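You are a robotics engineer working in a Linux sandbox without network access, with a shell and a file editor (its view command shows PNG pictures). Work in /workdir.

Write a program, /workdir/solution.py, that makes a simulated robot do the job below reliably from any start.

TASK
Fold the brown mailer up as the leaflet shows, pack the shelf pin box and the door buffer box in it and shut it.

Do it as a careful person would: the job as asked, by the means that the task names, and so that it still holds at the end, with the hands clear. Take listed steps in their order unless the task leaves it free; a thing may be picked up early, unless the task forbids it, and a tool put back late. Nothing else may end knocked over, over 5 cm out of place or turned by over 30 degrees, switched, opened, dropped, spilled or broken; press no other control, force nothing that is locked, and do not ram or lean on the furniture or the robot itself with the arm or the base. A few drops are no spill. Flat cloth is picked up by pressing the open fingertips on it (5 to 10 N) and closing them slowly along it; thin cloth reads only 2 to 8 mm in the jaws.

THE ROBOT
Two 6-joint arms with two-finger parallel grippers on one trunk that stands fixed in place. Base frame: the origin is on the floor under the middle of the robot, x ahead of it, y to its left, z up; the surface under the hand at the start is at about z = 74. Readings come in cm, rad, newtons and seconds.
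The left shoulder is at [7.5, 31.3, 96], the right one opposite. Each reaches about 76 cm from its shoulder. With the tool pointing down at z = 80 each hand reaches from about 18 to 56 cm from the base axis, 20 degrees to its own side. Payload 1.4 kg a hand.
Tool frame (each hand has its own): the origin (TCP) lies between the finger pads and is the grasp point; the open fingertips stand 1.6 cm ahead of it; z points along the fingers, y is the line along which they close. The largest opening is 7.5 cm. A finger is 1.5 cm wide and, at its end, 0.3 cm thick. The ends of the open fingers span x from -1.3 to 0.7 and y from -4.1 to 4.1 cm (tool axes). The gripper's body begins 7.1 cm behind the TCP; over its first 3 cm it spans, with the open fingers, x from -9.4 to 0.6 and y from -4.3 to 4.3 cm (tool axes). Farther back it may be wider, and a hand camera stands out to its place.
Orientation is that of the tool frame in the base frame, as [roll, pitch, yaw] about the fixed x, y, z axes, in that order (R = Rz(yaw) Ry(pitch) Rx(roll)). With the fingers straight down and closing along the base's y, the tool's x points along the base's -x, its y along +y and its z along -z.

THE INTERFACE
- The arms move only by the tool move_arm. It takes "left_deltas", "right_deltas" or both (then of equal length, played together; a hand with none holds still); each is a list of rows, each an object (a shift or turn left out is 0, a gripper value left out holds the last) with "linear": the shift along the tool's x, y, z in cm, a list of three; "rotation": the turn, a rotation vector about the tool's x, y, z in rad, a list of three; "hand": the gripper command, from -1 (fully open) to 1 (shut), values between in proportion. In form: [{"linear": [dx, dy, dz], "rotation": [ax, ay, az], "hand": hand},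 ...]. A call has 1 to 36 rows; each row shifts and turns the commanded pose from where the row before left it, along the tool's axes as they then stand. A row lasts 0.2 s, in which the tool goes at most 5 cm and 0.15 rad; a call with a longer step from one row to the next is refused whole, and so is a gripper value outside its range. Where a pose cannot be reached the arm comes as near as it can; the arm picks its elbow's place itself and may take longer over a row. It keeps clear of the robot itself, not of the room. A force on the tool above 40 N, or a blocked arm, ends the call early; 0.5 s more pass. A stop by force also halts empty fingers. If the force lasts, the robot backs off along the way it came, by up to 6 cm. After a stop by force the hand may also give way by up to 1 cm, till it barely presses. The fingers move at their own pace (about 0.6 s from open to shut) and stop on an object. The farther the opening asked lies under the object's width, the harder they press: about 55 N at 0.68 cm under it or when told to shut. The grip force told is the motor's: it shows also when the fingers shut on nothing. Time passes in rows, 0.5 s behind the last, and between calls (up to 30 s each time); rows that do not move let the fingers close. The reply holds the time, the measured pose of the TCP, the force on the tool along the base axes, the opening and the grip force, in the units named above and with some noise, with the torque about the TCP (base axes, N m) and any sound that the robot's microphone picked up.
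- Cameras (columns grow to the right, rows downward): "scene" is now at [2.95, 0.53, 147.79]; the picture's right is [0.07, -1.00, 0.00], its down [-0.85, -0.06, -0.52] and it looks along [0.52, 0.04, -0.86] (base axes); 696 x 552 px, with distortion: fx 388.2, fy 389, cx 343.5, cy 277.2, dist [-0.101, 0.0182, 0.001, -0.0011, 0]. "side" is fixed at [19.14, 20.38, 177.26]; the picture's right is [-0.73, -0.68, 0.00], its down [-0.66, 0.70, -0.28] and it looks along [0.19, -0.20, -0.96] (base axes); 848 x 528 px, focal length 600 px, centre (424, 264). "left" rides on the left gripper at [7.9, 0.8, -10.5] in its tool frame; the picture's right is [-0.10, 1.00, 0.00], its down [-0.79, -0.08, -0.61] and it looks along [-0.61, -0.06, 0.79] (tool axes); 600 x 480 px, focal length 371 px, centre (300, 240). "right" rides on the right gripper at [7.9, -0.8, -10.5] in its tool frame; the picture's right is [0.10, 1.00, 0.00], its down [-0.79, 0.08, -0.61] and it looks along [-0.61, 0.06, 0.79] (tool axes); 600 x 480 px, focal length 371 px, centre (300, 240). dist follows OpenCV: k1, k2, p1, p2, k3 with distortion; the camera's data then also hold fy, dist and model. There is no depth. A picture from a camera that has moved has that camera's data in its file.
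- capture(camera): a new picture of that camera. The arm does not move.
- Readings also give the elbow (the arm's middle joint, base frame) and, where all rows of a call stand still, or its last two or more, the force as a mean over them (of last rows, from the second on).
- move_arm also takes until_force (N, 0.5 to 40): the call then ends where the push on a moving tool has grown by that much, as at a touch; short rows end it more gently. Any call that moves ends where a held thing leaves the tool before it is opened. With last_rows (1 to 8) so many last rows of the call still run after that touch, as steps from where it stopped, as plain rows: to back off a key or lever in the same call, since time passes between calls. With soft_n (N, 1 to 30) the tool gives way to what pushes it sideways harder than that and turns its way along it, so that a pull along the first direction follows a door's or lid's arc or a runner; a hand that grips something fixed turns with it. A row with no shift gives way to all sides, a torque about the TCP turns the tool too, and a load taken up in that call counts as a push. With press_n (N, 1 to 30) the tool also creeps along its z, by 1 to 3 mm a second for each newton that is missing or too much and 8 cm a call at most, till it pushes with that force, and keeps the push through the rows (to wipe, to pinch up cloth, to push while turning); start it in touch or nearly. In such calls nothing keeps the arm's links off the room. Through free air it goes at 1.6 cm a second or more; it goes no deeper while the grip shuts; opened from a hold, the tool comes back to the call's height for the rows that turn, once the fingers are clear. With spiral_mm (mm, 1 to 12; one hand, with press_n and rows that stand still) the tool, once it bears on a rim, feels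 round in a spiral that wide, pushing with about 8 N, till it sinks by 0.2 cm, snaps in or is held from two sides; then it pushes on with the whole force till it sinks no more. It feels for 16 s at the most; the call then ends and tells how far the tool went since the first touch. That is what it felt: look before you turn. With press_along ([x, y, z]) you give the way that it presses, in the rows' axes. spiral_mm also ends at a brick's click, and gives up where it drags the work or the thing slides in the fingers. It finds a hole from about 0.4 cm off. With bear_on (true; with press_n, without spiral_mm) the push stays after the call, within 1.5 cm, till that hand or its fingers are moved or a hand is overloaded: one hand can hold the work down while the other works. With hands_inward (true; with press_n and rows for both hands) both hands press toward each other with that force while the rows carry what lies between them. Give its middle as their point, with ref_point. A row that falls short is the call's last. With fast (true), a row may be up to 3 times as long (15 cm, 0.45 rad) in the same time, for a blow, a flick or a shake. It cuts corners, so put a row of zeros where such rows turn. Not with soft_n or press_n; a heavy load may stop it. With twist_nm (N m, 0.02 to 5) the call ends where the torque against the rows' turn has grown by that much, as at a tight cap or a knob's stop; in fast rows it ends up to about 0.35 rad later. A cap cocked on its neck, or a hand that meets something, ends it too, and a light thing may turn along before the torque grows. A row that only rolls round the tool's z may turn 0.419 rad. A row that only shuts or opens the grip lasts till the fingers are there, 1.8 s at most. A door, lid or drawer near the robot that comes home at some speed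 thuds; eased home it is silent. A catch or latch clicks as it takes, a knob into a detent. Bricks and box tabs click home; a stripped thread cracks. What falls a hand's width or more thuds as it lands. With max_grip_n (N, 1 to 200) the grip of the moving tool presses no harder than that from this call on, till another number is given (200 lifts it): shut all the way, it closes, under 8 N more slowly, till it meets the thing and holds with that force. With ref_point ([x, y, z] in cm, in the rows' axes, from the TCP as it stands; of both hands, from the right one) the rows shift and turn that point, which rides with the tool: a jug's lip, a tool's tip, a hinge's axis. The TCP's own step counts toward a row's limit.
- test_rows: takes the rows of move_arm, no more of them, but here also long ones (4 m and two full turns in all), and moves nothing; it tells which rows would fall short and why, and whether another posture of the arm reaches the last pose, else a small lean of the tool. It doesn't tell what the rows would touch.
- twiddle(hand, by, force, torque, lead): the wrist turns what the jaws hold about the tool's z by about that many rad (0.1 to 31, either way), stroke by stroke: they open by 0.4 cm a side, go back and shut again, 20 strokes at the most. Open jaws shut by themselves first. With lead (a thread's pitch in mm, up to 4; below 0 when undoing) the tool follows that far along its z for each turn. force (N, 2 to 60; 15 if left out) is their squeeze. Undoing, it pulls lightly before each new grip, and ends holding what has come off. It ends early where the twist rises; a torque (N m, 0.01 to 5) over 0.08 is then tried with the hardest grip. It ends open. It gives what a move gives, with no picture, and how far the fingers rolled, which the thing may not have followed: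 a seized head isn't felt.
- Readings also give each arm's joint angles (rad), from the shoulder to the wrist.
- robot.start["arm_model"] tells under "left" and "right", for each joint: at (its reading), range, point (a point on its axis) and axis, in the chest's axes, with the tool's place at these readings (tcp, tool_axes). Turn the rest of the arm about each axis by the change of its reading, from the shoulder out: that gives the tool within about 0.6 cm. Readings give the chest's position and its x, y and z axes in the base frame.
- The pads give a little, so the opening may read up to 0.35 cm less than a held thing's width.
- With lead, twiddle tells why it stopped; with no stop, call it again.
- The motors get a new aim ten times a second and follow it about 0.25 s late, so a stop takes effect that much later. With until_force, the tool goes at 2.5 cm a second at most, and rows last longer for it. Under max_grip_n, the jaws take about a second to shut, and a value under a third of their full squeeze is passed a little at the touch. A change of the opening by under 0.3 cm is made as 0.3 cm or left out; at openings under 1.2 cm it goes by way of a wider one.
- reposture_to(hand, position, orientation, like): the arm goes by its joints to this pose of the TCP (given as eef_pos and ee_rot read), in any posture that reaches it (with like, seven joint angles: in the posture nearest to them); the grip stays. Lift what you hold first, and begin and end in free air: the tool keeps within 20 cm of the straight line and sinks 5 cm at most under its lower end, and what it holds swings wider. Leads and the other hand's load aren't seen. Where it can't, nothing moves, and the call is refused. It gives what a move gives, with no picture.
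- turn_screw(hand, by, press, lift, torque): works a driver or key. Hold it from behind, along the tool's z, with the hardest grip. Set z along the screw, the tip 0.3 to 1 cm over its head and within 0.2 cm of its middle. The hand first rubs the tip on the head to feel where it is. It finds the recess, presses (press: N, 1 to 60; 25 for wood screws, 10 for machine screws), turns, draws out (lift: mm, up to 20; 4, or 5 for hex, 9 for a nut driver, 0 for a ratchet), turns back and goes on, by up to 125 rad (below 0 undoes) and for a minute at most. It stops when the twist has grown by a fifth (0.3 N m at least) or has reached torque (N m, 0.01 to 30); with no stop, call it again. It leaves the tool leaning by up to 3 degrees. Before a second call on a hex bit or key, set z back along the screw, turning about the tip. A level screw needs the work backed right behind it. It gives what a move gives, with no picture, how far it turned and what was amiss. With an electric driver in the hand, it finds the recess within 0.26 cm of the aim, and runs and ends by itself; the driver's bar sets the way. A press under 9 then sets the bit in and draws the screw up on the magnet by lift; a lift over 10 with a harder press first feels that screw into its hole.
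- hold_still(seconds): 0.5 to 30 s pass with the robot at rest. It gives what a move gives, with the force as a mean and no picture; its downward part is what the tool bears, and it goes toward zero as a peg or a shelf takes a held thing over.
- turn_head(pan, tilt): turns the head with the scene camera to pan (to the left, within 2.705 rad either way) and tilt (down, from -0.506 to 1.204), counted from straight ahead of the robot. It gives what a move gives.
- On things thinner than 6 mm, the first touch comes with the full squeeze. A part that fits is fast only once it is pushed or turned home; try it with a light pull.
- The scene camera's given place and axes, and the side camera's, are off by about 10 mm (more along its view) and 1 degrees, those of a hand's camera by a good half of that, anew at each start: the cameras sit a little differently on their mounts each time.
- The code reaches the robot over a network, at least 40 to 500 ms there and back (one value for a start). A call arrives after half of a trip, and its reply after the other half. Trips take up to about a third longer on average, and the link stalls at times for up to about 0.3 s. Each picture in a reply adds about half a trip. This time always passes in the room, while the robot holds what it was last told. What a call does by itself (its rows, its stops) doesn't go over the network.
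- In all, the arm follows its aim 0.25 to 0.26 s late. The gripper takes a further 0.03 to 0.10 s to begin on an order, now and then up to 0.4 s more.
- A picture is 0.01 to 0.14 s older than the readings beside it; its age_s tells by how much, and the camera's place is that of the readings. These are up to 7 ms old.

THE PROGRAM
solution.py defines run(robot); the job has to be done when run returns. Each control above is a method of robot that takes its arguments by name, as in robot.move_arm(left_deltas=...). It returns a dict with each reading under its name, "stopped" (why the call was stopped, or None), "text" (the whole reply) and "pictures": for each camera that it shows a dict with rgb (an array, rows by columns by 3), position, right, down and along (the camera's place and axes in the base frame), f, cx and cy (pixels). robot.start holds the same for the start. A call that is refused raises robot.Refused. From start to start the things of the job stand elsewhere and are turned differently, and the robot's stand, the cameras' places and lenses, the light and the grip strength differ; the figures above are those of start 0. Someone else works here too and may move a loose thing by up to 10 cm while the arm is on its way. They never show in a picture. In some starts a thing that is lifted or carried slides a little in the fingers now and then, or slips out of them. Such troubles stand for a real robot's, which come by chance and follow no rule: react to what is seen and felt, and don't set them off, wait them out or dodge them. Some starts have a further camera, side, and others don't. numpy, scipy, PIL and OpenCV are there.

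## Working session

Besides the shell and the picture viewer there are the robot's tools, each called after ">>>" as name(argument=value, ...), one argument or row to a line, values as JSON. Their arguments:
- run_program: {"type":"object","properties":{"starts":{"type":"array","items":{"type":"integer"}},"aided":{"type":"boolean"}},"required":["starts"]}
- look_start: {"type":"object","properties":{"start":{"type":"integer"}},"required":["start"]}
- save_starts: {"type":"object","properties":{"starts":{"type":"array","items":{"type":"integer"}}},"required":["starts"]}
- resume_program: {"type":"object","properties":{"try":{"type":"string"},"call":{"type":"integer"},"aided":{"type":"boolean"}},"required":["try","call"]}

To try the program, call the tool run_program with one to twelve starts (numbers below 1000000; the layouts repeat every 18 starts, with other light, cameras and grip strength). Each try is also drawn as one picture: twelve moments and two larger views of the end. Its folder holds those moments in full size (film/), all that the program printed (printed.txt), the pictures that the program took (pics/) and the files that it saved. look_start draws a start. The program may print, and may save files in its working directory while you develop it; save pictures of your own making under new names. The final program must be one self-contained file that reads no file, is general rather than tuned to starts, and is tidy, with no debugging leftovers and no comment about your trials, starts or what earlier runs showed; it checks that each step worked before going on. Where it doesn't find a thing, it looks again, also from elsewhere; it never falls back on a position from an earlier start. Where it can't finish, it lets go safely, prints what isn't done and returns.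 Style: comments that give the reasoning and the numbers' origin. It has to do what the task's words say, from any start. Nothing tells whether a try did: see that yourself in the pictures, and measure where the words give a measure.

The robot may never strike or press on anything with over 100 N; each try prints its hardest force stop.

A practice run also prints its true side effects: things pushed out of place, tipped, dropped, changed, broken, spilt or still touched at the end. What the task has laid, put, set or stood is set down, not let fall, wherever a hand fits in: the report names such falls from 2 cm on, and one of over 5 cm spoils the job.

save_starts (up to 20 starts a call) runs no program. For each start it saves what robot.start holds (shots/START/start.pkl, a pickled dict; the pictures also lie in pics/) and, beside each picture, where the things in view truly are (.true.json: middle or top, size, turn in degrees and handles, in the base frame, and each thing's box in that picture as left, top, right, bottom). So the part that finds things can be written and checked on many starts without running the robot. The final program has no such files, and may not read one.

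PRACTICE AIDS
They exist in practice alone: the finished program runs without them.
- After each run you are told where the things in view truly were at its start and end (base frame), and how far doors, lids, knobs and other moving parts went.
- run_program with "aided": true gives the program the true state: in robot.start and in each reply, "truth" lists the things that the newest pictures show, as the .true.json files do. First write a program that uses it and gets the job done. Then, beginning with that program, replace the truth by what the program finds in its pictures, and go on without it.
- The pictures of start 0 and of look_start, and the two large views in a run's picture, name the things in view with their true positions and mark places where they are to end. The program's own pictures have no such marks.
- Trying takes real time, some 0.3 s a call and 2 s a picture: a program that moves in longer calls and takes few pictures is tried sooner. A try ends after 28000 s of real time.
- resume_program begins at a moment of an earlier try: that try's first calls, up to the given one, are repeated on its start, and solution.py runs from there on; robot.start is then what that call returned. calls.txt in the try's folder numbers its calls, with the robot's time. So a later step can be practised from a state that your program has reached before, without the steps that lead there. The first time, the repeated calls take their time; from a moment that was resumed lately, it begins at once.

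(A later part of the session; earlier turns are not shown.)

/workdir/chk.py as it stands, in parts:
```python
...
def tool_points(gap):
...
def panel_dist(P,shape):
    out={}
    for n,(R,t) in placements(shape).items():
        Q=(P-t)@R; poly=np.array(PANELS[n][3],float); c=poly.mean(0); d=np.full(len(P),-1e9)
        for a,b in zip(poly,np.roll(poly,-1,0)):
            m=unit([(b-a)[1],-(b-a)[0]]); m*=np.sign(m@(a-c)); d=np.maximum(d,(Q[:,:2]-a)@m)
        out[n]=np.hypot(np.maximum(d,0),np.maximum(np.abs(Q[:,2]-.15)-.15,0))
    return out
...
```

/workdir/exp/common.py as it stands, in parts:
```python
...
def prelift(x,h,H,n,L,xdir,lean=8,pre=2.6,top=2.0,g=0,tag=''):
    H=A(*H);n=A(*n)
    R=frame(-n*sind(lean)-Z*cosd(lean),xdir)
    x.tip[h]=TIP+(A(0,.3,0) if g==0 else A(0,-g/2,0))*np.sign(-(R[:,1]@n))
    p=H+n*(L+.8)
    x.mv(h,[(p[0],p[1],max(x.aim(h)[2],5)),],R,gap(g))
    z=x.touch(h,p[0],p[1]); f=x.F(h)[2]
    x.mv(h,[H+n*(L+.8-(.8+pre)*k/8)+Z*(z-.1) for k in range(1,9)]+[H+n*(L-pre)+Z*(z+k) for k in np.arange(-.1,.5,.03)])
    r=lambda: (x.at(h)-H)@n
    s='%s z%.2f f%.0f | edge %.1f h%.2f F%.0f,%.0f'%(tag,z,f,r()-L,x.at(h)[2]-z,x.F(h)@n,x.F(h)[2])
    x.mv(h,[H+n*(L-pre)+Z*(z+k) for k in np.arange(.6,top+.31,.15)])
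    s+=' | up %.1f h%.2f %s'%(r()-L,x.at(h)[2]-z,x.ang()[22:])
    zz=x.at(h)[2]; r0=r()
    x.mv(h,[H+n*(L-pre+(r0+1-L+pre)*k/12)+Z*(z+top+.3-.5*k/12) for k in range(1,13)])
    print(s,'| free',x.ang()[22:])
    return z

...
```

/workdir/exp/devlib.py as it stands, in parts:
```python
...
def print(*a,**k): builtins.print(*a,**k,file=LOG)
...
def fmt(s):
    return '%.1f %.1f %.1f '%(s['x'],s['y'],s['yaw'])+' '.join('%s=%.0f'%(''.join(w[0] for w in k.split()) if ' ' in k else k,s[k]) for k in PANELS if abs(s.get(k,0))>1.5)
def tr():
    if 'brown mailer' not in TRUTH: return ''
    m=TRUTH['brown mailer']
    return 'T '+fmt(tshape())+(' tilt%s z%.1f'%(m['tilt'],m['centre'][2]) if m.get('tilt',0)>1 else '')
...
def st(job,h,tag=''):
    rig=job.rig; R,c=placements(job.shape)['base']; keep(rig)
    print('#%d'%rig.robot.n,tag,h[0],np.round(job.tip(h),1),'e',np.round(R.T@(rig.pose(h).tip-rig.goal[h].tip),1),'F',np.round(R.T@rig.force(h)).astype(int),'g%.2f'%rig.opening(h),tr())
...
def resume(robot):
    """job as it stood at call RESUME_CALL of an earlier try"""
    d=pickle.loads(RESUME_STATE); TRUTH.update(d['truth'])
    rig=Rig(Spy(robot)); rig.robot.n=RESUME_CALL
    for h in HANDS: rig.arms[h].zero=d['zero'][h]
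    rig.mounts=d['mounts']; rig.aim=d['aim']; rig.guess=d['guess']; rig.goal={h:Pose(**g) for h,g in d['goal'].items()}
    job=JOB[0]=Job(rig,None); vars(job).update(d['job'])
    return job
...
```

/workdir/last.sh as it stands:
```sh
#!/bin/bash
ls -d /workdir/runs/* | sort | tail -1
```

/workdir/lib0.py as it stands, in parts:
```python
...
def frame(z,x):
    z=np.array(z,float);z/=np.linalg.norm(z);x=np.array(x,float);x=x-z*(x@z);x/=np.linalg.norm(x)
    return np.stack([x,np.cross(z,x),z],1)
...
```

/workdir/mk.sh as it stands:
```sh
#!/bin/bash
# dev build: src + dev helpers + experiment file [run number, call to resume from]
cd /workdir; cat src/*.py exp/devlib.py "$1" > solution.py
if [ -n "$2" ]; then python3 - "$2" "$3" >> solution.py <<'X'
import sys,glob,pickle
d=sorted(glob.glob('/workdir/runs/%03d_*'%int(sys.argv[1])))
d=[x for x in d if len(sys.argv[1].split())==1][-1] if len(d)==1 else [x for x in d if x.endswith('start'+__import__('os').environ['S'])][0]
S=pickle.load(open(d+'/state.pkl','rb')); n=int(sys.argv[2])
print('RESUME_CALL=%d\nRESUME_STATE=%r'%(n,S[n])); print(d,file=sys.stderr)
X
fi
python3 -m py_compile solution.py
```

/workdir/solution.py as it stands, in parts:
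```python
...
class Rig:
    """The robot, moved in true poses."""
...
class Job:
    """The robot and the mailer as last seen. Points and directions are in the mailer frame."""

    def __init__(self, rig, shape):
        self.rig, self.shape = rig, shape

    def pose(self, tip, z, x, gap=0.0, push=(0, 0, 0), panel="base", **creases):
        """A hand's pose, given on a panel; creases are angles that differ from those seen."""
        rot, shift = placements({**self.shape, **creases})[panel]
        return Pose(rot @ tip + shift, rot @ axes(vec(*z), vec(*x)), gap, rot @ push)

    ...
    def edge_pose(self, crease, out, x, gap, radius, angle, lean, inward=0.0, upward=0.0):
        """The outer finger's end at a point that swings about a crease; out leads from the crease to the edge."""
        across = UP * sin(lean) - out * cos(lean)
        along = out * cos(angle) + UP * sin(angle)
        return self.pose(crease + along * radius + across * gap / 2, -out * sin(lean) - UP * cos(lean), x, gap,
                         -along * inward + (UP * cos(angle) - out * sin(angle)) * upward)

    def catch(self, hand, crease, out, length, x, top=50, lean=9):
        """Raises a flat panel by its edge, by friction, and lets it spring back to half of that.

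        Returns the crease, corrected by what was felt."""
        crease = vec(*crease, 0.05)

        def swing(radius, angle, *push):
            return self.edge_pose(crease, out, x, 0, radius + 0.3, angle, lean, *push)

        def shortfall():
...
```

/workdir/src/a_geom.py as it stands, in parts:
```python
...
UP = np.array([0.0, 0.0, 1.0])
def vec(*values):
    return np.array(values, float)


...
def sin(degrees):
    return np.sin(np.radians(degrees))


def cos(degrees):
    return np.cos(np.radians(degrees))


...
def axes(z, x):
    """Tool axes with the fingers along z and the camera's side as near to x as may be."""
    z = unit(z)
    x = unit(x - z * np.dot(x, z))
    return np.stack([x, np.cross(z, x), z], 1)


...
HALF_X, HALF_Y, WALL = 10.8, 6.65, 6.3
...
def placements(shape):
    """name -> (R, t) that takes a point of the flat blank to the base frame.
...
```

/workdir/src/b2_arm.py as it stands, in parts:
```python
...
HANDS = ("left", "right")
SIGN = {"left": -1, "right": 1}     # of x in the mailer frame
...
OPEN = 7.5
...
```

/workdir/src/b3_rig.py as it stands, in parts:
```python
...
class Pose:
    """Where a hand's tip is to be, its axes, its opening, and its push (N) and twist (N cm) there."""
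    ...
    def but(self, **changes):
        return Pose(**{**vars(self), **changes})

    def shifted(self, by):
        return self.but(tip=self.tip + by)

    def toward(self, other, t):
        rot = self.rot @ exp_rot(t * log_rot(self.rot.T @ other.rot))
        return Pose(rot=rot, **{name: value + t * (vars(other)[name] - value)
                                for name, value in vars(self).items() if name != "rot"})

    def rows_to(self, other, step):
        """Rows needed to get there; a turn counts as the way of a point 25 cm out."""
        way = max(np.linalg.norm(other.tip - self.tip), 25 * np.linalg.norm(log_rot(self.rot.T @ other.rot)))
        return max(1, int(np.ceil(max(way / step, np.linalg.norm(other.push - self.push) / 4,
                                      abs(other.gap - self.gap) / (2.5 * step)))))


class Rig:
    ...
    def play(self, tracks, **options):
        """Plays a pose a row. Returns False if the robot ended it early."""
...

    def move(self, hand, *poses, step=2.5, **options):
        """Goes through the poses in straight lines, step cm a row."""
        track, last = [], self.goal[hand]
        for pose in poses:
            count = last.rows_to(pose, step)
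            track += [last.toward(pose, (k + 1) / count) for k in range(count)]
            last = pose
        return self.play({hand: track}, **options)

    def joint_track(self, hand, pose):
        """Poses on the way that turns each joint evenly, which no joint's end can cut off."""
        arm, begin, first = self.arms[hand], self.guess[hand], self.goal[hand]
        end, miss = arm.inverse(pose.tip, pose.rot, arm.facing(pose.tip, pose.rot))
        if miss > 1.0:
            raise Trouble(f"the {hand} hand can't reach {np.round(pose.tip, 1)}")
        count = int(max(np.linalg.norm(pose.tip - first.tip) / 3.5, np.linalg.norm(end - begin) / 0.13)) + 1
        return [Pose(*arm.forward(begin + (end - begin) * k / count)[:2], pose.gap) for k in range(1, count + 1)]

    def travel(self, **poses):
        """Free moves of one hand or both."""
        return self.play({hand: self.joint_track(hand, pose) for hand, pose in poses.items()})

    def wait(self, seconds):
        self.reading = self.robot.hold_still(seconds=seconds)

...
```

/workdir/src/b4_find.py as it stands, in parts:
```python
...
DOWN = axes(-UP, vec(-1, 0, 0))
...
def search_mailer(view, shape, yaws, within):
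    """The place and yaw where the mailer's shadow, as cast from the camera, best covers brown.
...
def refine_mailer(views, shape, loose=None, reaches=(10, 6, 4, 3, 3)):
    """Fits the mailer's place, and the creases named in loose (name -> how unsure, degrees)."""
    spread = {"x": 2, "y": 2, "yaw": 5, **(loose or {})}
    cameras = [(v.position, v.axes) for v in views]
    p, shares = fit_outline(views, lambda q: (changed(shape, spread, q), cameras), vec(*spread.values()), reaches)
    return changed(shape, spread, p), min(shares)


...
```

View /workdir/v/a.png

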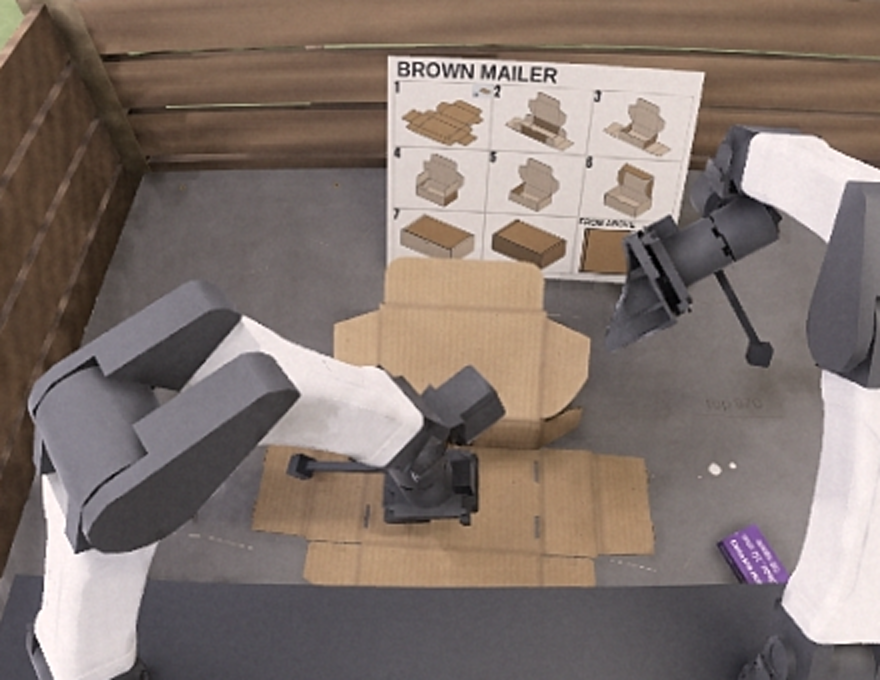

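```bash
cd /workdir
python3 - <<'E'
s=open('src/b3_rig.py').read()
i=s.index('    def move(self'); j=s.index('    def joint_track')
s=s[:i]+'''    def move(self, hand, *poses, **options):
        return self.move_together({hand: poses}, **options)

    def move_together(self, ways, step=2.5, **options):
        """Each hand goes through its poses in straight lines, in time with the other, step cm a row."""
        tracks, last = {hand: [] for hand in ways}, dict(self.goal)
        for poses in zip(*ways.values()):
            count = max(last[hand].rows_to(pose, step) for hand, pose in zip(ways, poses))
            for hand, pose in zip(ways, poses):
                tracks[hand] += [last[hand].toward(pose, (k + 1) / count) for k in range(count)]
                last[hand] = pose
        return self.play(tracks, **options)

'''+s[j:]
open('src/b3_rig.py','w').write(s)
E
cat > src/c1_moves.py <<'E'


# ---------------------------------------------------------------- handling card

ALONG_X, ALONG_Y = vec(1, 0, 0), vec(0, 1, 0)
OTHER = {"left": "right", "right": "left"}
PARKED = {hand: Pose((22, -46 * SIGN[hand], 100), DOWN, OPEN) for hand in HANDS}
TABLE_FRICTION = 0.55


class Job:
    """The robot and the mailer as last seen. Points and directions are in the mailer frame."""

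    def __init__(self, rig, shape):
        self.rig, self.shape = rig, shape

    def pose(self, tip, z, x, gap=0.0, push=(0, 0, 0), twist=(0, 0, 0), panel="base", **creases):
        """A hand's pose, given on a panel; creases are angles that differ from those seen."""
        rot, shift = placements({**self.shape, **creases})[panel]
        return Pose(rot @ tip + shift, rot @ axes(vec(*z), vec(*x)), gap, rot @ push, rot @ twist)

    def tip(self, hand):
        rot, shift = placements(self.shape)["base"]
        return rot.T @ (self.rig.pose(hand).tip - shift)

    def park(self):
        self.rig.travel(**PARKED)

    def look(self, within=4, **loose):
        view = self.rig.look("scene")
        shape = search_mailer(view, self.shape, self.shape["yaw"] + np.arange(-12, 13, 4), within)
        self.shape, share = refine_mailer([view], shape, loose)
        return share

    def press(self, poses, force):
        """Sets fingertips down from above. Returns how much higher than thought each met something."""
        self.rig.travel(**{hand: pose.shifted(9 * UP) for hand, pose in poses.items()})
        self.rig.move_together({hand: [pose.shifted(1.2 * UP)] for hand, pose in poses.items()})
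        self.rig.move_together({hand: [pose, pose.but(push=-force * UP)] for hand, pose in poses.items()}, step=0.4)
        return {hand: self.rig.pose(hand).tip[2] - pose.tip[2] for hand, pose in poses.items()}

    def lift_off(self, *hands):
        """Eases the push and rises."""
        eased = {hand: self.rig.goal[hand].but(push=(0, 0, 0), twist=(0, 0, 0)) for hand in hands}
        self.rig.move_together({hand: [pose, pose.shifted(UP), pose.shifted(9 * UP)] for hand, pose in eased.items()})

    def drag(self, spots, path, force=9):
        """A fingertip of each hand, on its spot of the card, takes the mailer through the places of path."""
        tips = {hand: [self.pose(spot, -UP, ALONG_X, **place).tip for place in path] for hand, spot in spots.items()}
        higher = self.press({hand: Pose(way[0], DOWN) for hand, way in tips.items()}, force)
        ways = {}
        for hand, way in tips.items():
            way = np.array(way) + higher[hand] * UP
            onward = [TABLE_FRICTION * d / (np.linalg.norm(d) + 1e-6) for d in np.gradient(way, axis=0)]
            ways[hand] = [Pose(tip, DOWN, push=force * (d - UP)) for tip, d in zip(way, onward)]
            ways[hand].append(Pose(way[-1], DOWN, push=-force * UP))
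        self.rig.move_together(ways, step=0.8)
        self.lift_off(*spots)
        self.shape.update(path[-1])

    def edge_pose(self, crease, out, x, radius, angle, lean, inward=0.0, upward=0.0, gap=OPEN):
        """The outer finger's end at a point that swings about a crease; out leads from the crease to the edge."""
        across = UP * sin(lean) - out * cos(lean)
        along = out * cos(angle) + UP * sin(angle)
        return self.pose(crease + along * radius + across * gap / 2, -out * sin(lean) - UP * cos(lean), x, gap,
                         -along * inward + (UP * cos(angle) - out * sin(angle)) * upward)

    def catch(self, hand, crease, out, length, x, lean, preload, bend, top=42):
        """Raises a flat panel by its edge, by friction, and lets it spring back to half of that."""
        crease = vec(*crease, 0.05)

        def swing(radius, angle, *push):
            return self.edge_pose(crease, out, x, radius, angle, lean, *push)

        def shortfall():
            finger = self.tip(hand) + (out * cos(lean) - UP * sin(lean)) * OPEN / 2
            return length - np.linalg.norm((finger - crease) * (abs(out) + UP))

        crease[2] += self.press({hand: swing(length + 1, 0)}, 7)[hand]
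        # As the load comes off the table, the finger slides along it up to the edge.
        self.rig.move(hand, swing(length, 0, 7, -4), *[swing(length, 0, 7, up) for up in np.linspace(-3.5, 0, 8)], step=0.3)
        st(self,hand,'edge %.1f'%shortfall())
        caught = shortfall() < 1.3
        if caught:
            crease -= out * max(shortfall(), -0.6)
            path = [swing(length, 0, preload, up) for up in np.linspace(0, bend, 4)]
            path += [swing(length, angle, preload, bend) for angle in np.geomspace(5, top + 5, 26) - 5]
            for k in range(0,30,DEV_N):
                self.rig.move(hand, *path[k:k+DEV_N]); st(self,hand,'up %.1f'%shortfall())
            caught = shortfall() < 1.2
        self.rig.move(hand, swing(length + 1.5, top - 15), swing(length + 1.5, top - 15).shifted(4 * UP), step=0.6)
        return caught
E
cat > exp/g5.py <<'E'
DEV_N=10
def run(robot):
    job=resume(robot); rig=job.rig; h='right'
    job.lift_off('left'); job.park()
    job.shape.update({'back':85,'lid':-45,'left back ear':-30,'right back ear':-30,'right wing':15})
    loose={'back':10,'lid':10,'left back ear':15,'right back ear':15,'right wing':15}
    print(job.look(**loose),fmt(job.shape),tr())
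    a=vec(job.shape['x'],job.shape['y'],job.shape['yaw']); b=vec(40,0,-90)
    job.drag({'left':vec(-20,0,.3),'right':vec(20,0,.3)},[dict(zip(('x','y','yaw'),a+(b-a)*t)) for t in np.linspace(0,1,6)])
    job.park(); print(job.look(**loose),fmt(job.shape),tr()); rig.wait(.5); st(job,h)
    job.press({'left':job.pose(vec(-3,0,.3),(.2,.1,-1),(-1,0,0))},27); st(job,'left','hold')
    for lean in (10,18,18):
        ok=job.catch(h,(3.5,-HALF_Y),-ALONG_Y,WALL,(1,0,0),lean,11,6); st(job,h,str(ok))
        if ok: break
E
./mk.sh exp/g5.py 25 58
```

```text
/workdir/runs/025_start4
```

>>> resume_program(
  try="025_start4",
  call=58,
  aided=true,
)

```text
start 4: the program crashed; ended at 149 s after 3 calls; force stops 0; side effects: none; picture: runs/026_start4/film.png
truly, at the start (base frame, cm): brown mailer middle [30.3, -1.3, 74.1], turned -91.0 degrees; shelf pin box middle [39.8, 30.0, 74.9], turned -76.0 degrees; brown mailer inside top [30.7, -1.3, 74.3], turned -91.0 degrees; door buffer box middle [21.1, -36.4, 74.9], turned 23.0 degrees; brown mailer left outer wall middle [30.6, 12.7, 74.1], turned to 0.0 degrees (shut 90.0, open 0.0); brown mailer right outer wall middle [29.9, -15.3, 74.1], turned to 0.0 degrees (shut 90.0, open 0.0); brown mailer left wall top middle [30.7, 16.2, 74.1], turned to 0.0 degrees (shut 90.0, open 0.0); brown mailer right wall top middle [29.8, -18.8, 74.1], turned to 0.0 degrees (shut 90.0, open 0.0); brown mailer left inner wall middle [30.8, 19.6, 74.1], turned to 0.0 degrees (shut 90.0, open 0.0); brown mailer right back ear middle [39.6, -15.0, 74.1], turned to 0.0 degrees (shut 90.0, open 0.0); brown mailer left back ear middle [40.3, 12.0, 74.1], turned to 0.0 degrees (shut 90.0, open 0.0); brown mailer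 right inner wall middle [29.7, -22.2, 74.1], turned to 0.0 degrees (shut 90.0, open 0.0); brown mailer left front ear middle [20.9, 12.4, 74.1], turned to -0.0 degrees (shut 90.0, open 0.0); brown mailer right front ear middle [20.3, -14.5, 74.1], turned to -0.0 degrees (shut 90.0, open 0.0); brown mailer back wall middle [40.1, -1.5, 74.1], turned to -0.0 degrees (shut 90.0, open 0.0); brown mailer front wall middle [20.5, -1.0, 74.1], turned to 0.0 degrees (shut 90.0, open 0.0)
truly, at the end (base frame, cm): brown mailer middle [29.9, -1.3, 74.2], turned -93.0 degrees; shelf pin box middle [39.8, 30.0, 74.9], turned -76.0 degrees; brown mailer inside top [30.3, -1.3, 74.3], turned -93.0 degrees; door buffer box middle [21.1, -36.4, 74.9], turned 23.0 degrees; brown mailer right inner wall middle [28.7, -22.2, 74.2], turned to -0.0 degrees (shut 90.0, open 0.0); brown mailer left inner wall middle [31.1, 19.6, 74.2], turned to -0.0 degrees (shut 90.0, open 0.0); brown mailer right wall top middle [28.9, -18.8, 74.2], turned to -0.0 degrees (shut 90.0, open 0.0); brown mailer right lid wing middle [41.3, -13.9, 85.4], turned to 18.8 degrees (shut 90.0, open 0.0); brown mailer left wall top middle [30.9, 16.1, 74.2], turned to -0.0 degrees (shut 90.0, open 0.0); brown mailer right outer wall middle [29.1, -15.3, 74.2], turned to 0.0 degrees (shut 90.0, open 0.0); brown mailer right front ear middle [19.5, -14.2, 74.2], turned to 0.0 degrees (shut 90.0, open 0.0); brown mailer right back ear middle [38.0, -14.7, 76.9], turned to -35.2 degrees (shut 90.0, open 0.0); brown mailer left front ear middle [21.0, 12.7, 74.2], turned to 0.2 degrees (shut 90.0, open 0.0); brown mailer left outer wall middle [30.7, 12.7, 74.2], turned to 0.0 degrees (shut 90.0, open 0.0); brown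 mailer left lid wing middle [43.1, 10.0, 84.8], turned to 0.2 degrees (shut 90.0, open 0.0)
truly, parts that move: brown mailer left outer wall turns from 90 (shut) to 0 (open) degrees: 0 at the start, 0 to 0.2 on the way, 0 at the end; brown mailer right outer wall turns from 90 (shut) to 0 (open) degrees: 0 at the start, 0 to 0 on the way, 0 at the end; brown mailer left wall top turns from 90 (shut) to 0 (open) degrees: 0 at the start, 0 to 0 on the way, -0 at the end; brown mailer right wall top turns from 90 (shut) to 0 (open) degrees: 0 at the start, 0 to 0 on the way, -0 at the end; brown mailer left inner wall turns from 90 (shut) to 0 (open) degrees: 0 at the start, 0 to 0 on the way, -0 at the end; brown mailer right back ear turns from 90 (shut) to 0 (open) degrees: 0 at the start, -40.5 to 0 on the way, -35.2 at the end; brown mailer left back ear turns from 90 (shut) to 0 (open) degrees: 0 at the start, -40.5 to 0.2 on the way, -35.2 at the end; brown mailer right inner wall turns from 90 (shut) to 0 (open) degrees: 0 at the start, 0 to 0 on the way, -0 at the end
Traceback (most recent call last):
  File "solution.py", line 784, in run
    job.drag({'left':vec(-20,0,.3),'right':vec(20,0,.3)},[dict(zip(('x','y','yaw'),a+(b-a)*t)) for t in np.linspace(0,1,6)])
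    ~~~~~~~~^^^^^^^^^^^^^^^^^^^^^^^^^^^^^^^^^^^^^^^^^^^^^^^^^^^^^^^^^^^^^^^^^^^^^^^^^^^^^^^^^^^^^^^^^^^^^^^^^^^^^^^^^^^^^^^^
  File "solution.py", line 658, in drag
    tips = {hand: [self.pose(spot, -UP, ALONG_X, **place).tip for place in path] for hand, spot in spots.items()}
                   ~~~~~~~~~^^^^^^^^^^^^^^^^^^^^^^^^^^^^^
TypeError: Job.pose() got multiple values for argument 'x'
```

```bash
cd /workdir && d=$(./last.sh); echo $d; cat $d/log.txt | cut -c1-260
```

```text
/workdir/runs/026_start4
0.7931034482758621 29.0 -1.0 -92.9 back=85 lid=-48 rbe=-34 rw=15 lbe=-34 T 29.9 -1.3 -93.0 back=82 lid=-40 rbe=-35 rw=19 lbe=-35
```

```bash
cd /workdir && python3 - <<'E'
s=open('src/c1_moves.py').read()
s=s.replace('''    def pose(self, tip, z, x, gap=0.0,''','''    def pose(self, tip, fingers, camera, gap=0.0,''').replace("rot @ axes(vec(*z), vec(*x)), gap","rot @ axes(vec(*fingers), vec(*camera)), gap")
open('src/c1_moves.py','w').write(s)
E
cat > dry.py <<'E'
"""dry run of solution.py: no physics, reports IK margins and clearances per call"""
import pickle,sys,os,numpy as np
src=open('/workdir/solution.py').read(); os.makedirs('/tmp/dry',exist_ok=True); os.chdir('/tmp/dry')
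G={}; exec(compile(src,'solution.py','exec'),G)
sys.path.insert(0,'/workdir'); import chk
ST=chk.ST; Rig,Job,Pose,HANDS=G['Rig'],G['Job'],G['Pose'],G['HANDS']
VERB=len(sys.argv)>1
class Fake:
    start=ST
    def __getattr__(s,k): return lambda **kw: {**ST,'truth':[],'stopped':None}
cache={}
def pts(p):
    g=round(p.gap*2)/2
    if g not in cache: cache[g]=chk.tool_points(g)
    P,L=cache[g]; return P@p.rot.T+p.tip,L
N=[0]
def play(rig,tracks,**kw):
    rows={h:rig.rows(h,p) for h,p in tracks.items()}; n=max(map(len,rows.values())); N[0]+=n+3
    worst={}
    def note(k,v,w=''):
        if k not in worst or v<worst[k][0]: worst[k]=(v,w)
    for i in list(range(0,n,2))+[n-1]:
        now={h:(rows[h][min(i,len(rows[h])-1)][3] if h in rows else rig.goal[h]) for h in HANDS}; W={h:pts(now[h]) for h in HANDS}
        for h in rows:
            q=rows[h][min(i,len(rows[h])-1)][2]; a=rig.arms[h]; m=np.degrees(np.minimum(q-a.limits[0],a.limits[1]-q)); note('marg',m.min(),h[0]+'j%d'%(m.argmin()+1))
            P,L=W[h]; far=(L!='tip')&(L!='finger'); note('tab',P[far,2].min()-74,h[0]+L[far][P[far,2].argmin()])
            note('plat',np.linalg.norm(np.maximum(np.c_[P[:,0]-16.5,np.abs(P[:,1])-42,P[:,2]-89.5],0),axis=1).min(),h[0])
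            job=G['JOB'][0]
            if job is not None and job.shape:
                D=chk.panel_dist(P[far],job.shape); d,nm,l=min((d.min(),k,L[far][d.argmin()]) for k,d in D.items()); note('card',d,h[0]+l+'/'+nm)
        note('hands',np.linalg.norm(W['left'][0][::2,None]-W['right'][0][None,::2],axis=2).min())
    for h,r in rows.items(): _,rig.aim[h],rig.guess[h],rig.goal[h]=r[-1]
    lim=dict(marg=6,tab=1.5,plat=3,card=1,hands=4); bad=[f'{k} {v:.1f} {w}' for k,(v,w) in worst.items() if v<lim[k] or VERB]
    if bad:
        f=sys._getframe(1); ch=[]
        while f and f.f_code.co_name!='<module>':
            if f.f_code.co_name not in('move','move_together','travel'): ch.append('%s:%d'%(f.f_code.co_name,f.f_lineno))
            f=f.f_back
        print('<'.join(ch[:3]),'n=%d'%n,' | '.join(bad))
    return True
Rig.play=play; Rig.pose=lambda s,h:s.goal[h]; Rig.look=lambda s,c:None; Rig.opening=lambda s,h:max(getattr(s,'goal',{}).get(h,Pose((0,0,0),0)).gap,.22)
Job.look=lambda s,*a,**k:1.0; G['st']=lambda *a,**k:None; G['keep']=lambda *a,**k:None
if 'dry_hook' in G: G['dry_hook']()
G['run'](Fake()); print('dry ok, about %d s'%(N[0]*.2))
E
./mk.sh exp/g5.py 25 58; python3 dry.py
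```

```text
park:636<run:779 n=14 marg 4.3 lj4
press:647<drag:659<run:784 n=4 card 0.8 rbody/right wing
press:648<drag:659<run:784 n=7 card 0.9 rbody/right wing
drag:666<run:784 n=19 card 0.0 rbody/right wing
lift_off:654<drag:667<run:784 n=8 card 0.1 rbody/right wing
park:636<run:785 n=12 marg 4.3 lj4
press:646<catch:688<run:788 n=15 hands 0.9 
press:647<catch:688<run:788 n=4 hands 1.1 
press:648<catch:688<run:788 n=6 hands 1.4 
catch:690<run:788 n=12 hands 0.7 
catch:698<run:788 n=10 hands 0.7 
catch:698<run:788 n=10 hands 0.7 
catch:698<run:788 n=10 hands 0.2 
catch:700<run:788 n=11 hands 0.6 
dry ok, about 50 s/workdir/runs/025_start4
```

```bash
cd /workdir && ls && ls src exp && wc -l src/*.py
```

```text
__pycache__
chk.py
dev.py
dry.py
exp
kin.py
last.sh
lib0.py
mk.sh
mont.py
pics
rect.py
runs
shots
solution.py
src
start0
t1.py
t10.py
t11.py
t2.py
t3.py
t4.py
t5.py
t6.py
t7.py
t8.py
t9.py
tab.py
v
exp:
common.py
devlib.py
e1.py
e10.py
e11.py
e12.py
e2.py
e3.py
e4.py
e5.py
e6.py
e7.py
e8.py
e9.py
f1.py
f2.py
g1.py
g2.py
g3.py
g4.py
g5.py

src:
a_geom.py
b1_vision.py
b2_arm.py
b3_rig.py
b4_find.py
c1_moves.py
  107 src/a_geom.py
  141 src/b1_vision.py
   67 src/b2_arm.py
  178 src/b3_rig.py
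  116 src/b4_find.py
   92 src/c1_moves.py
  701 total
```

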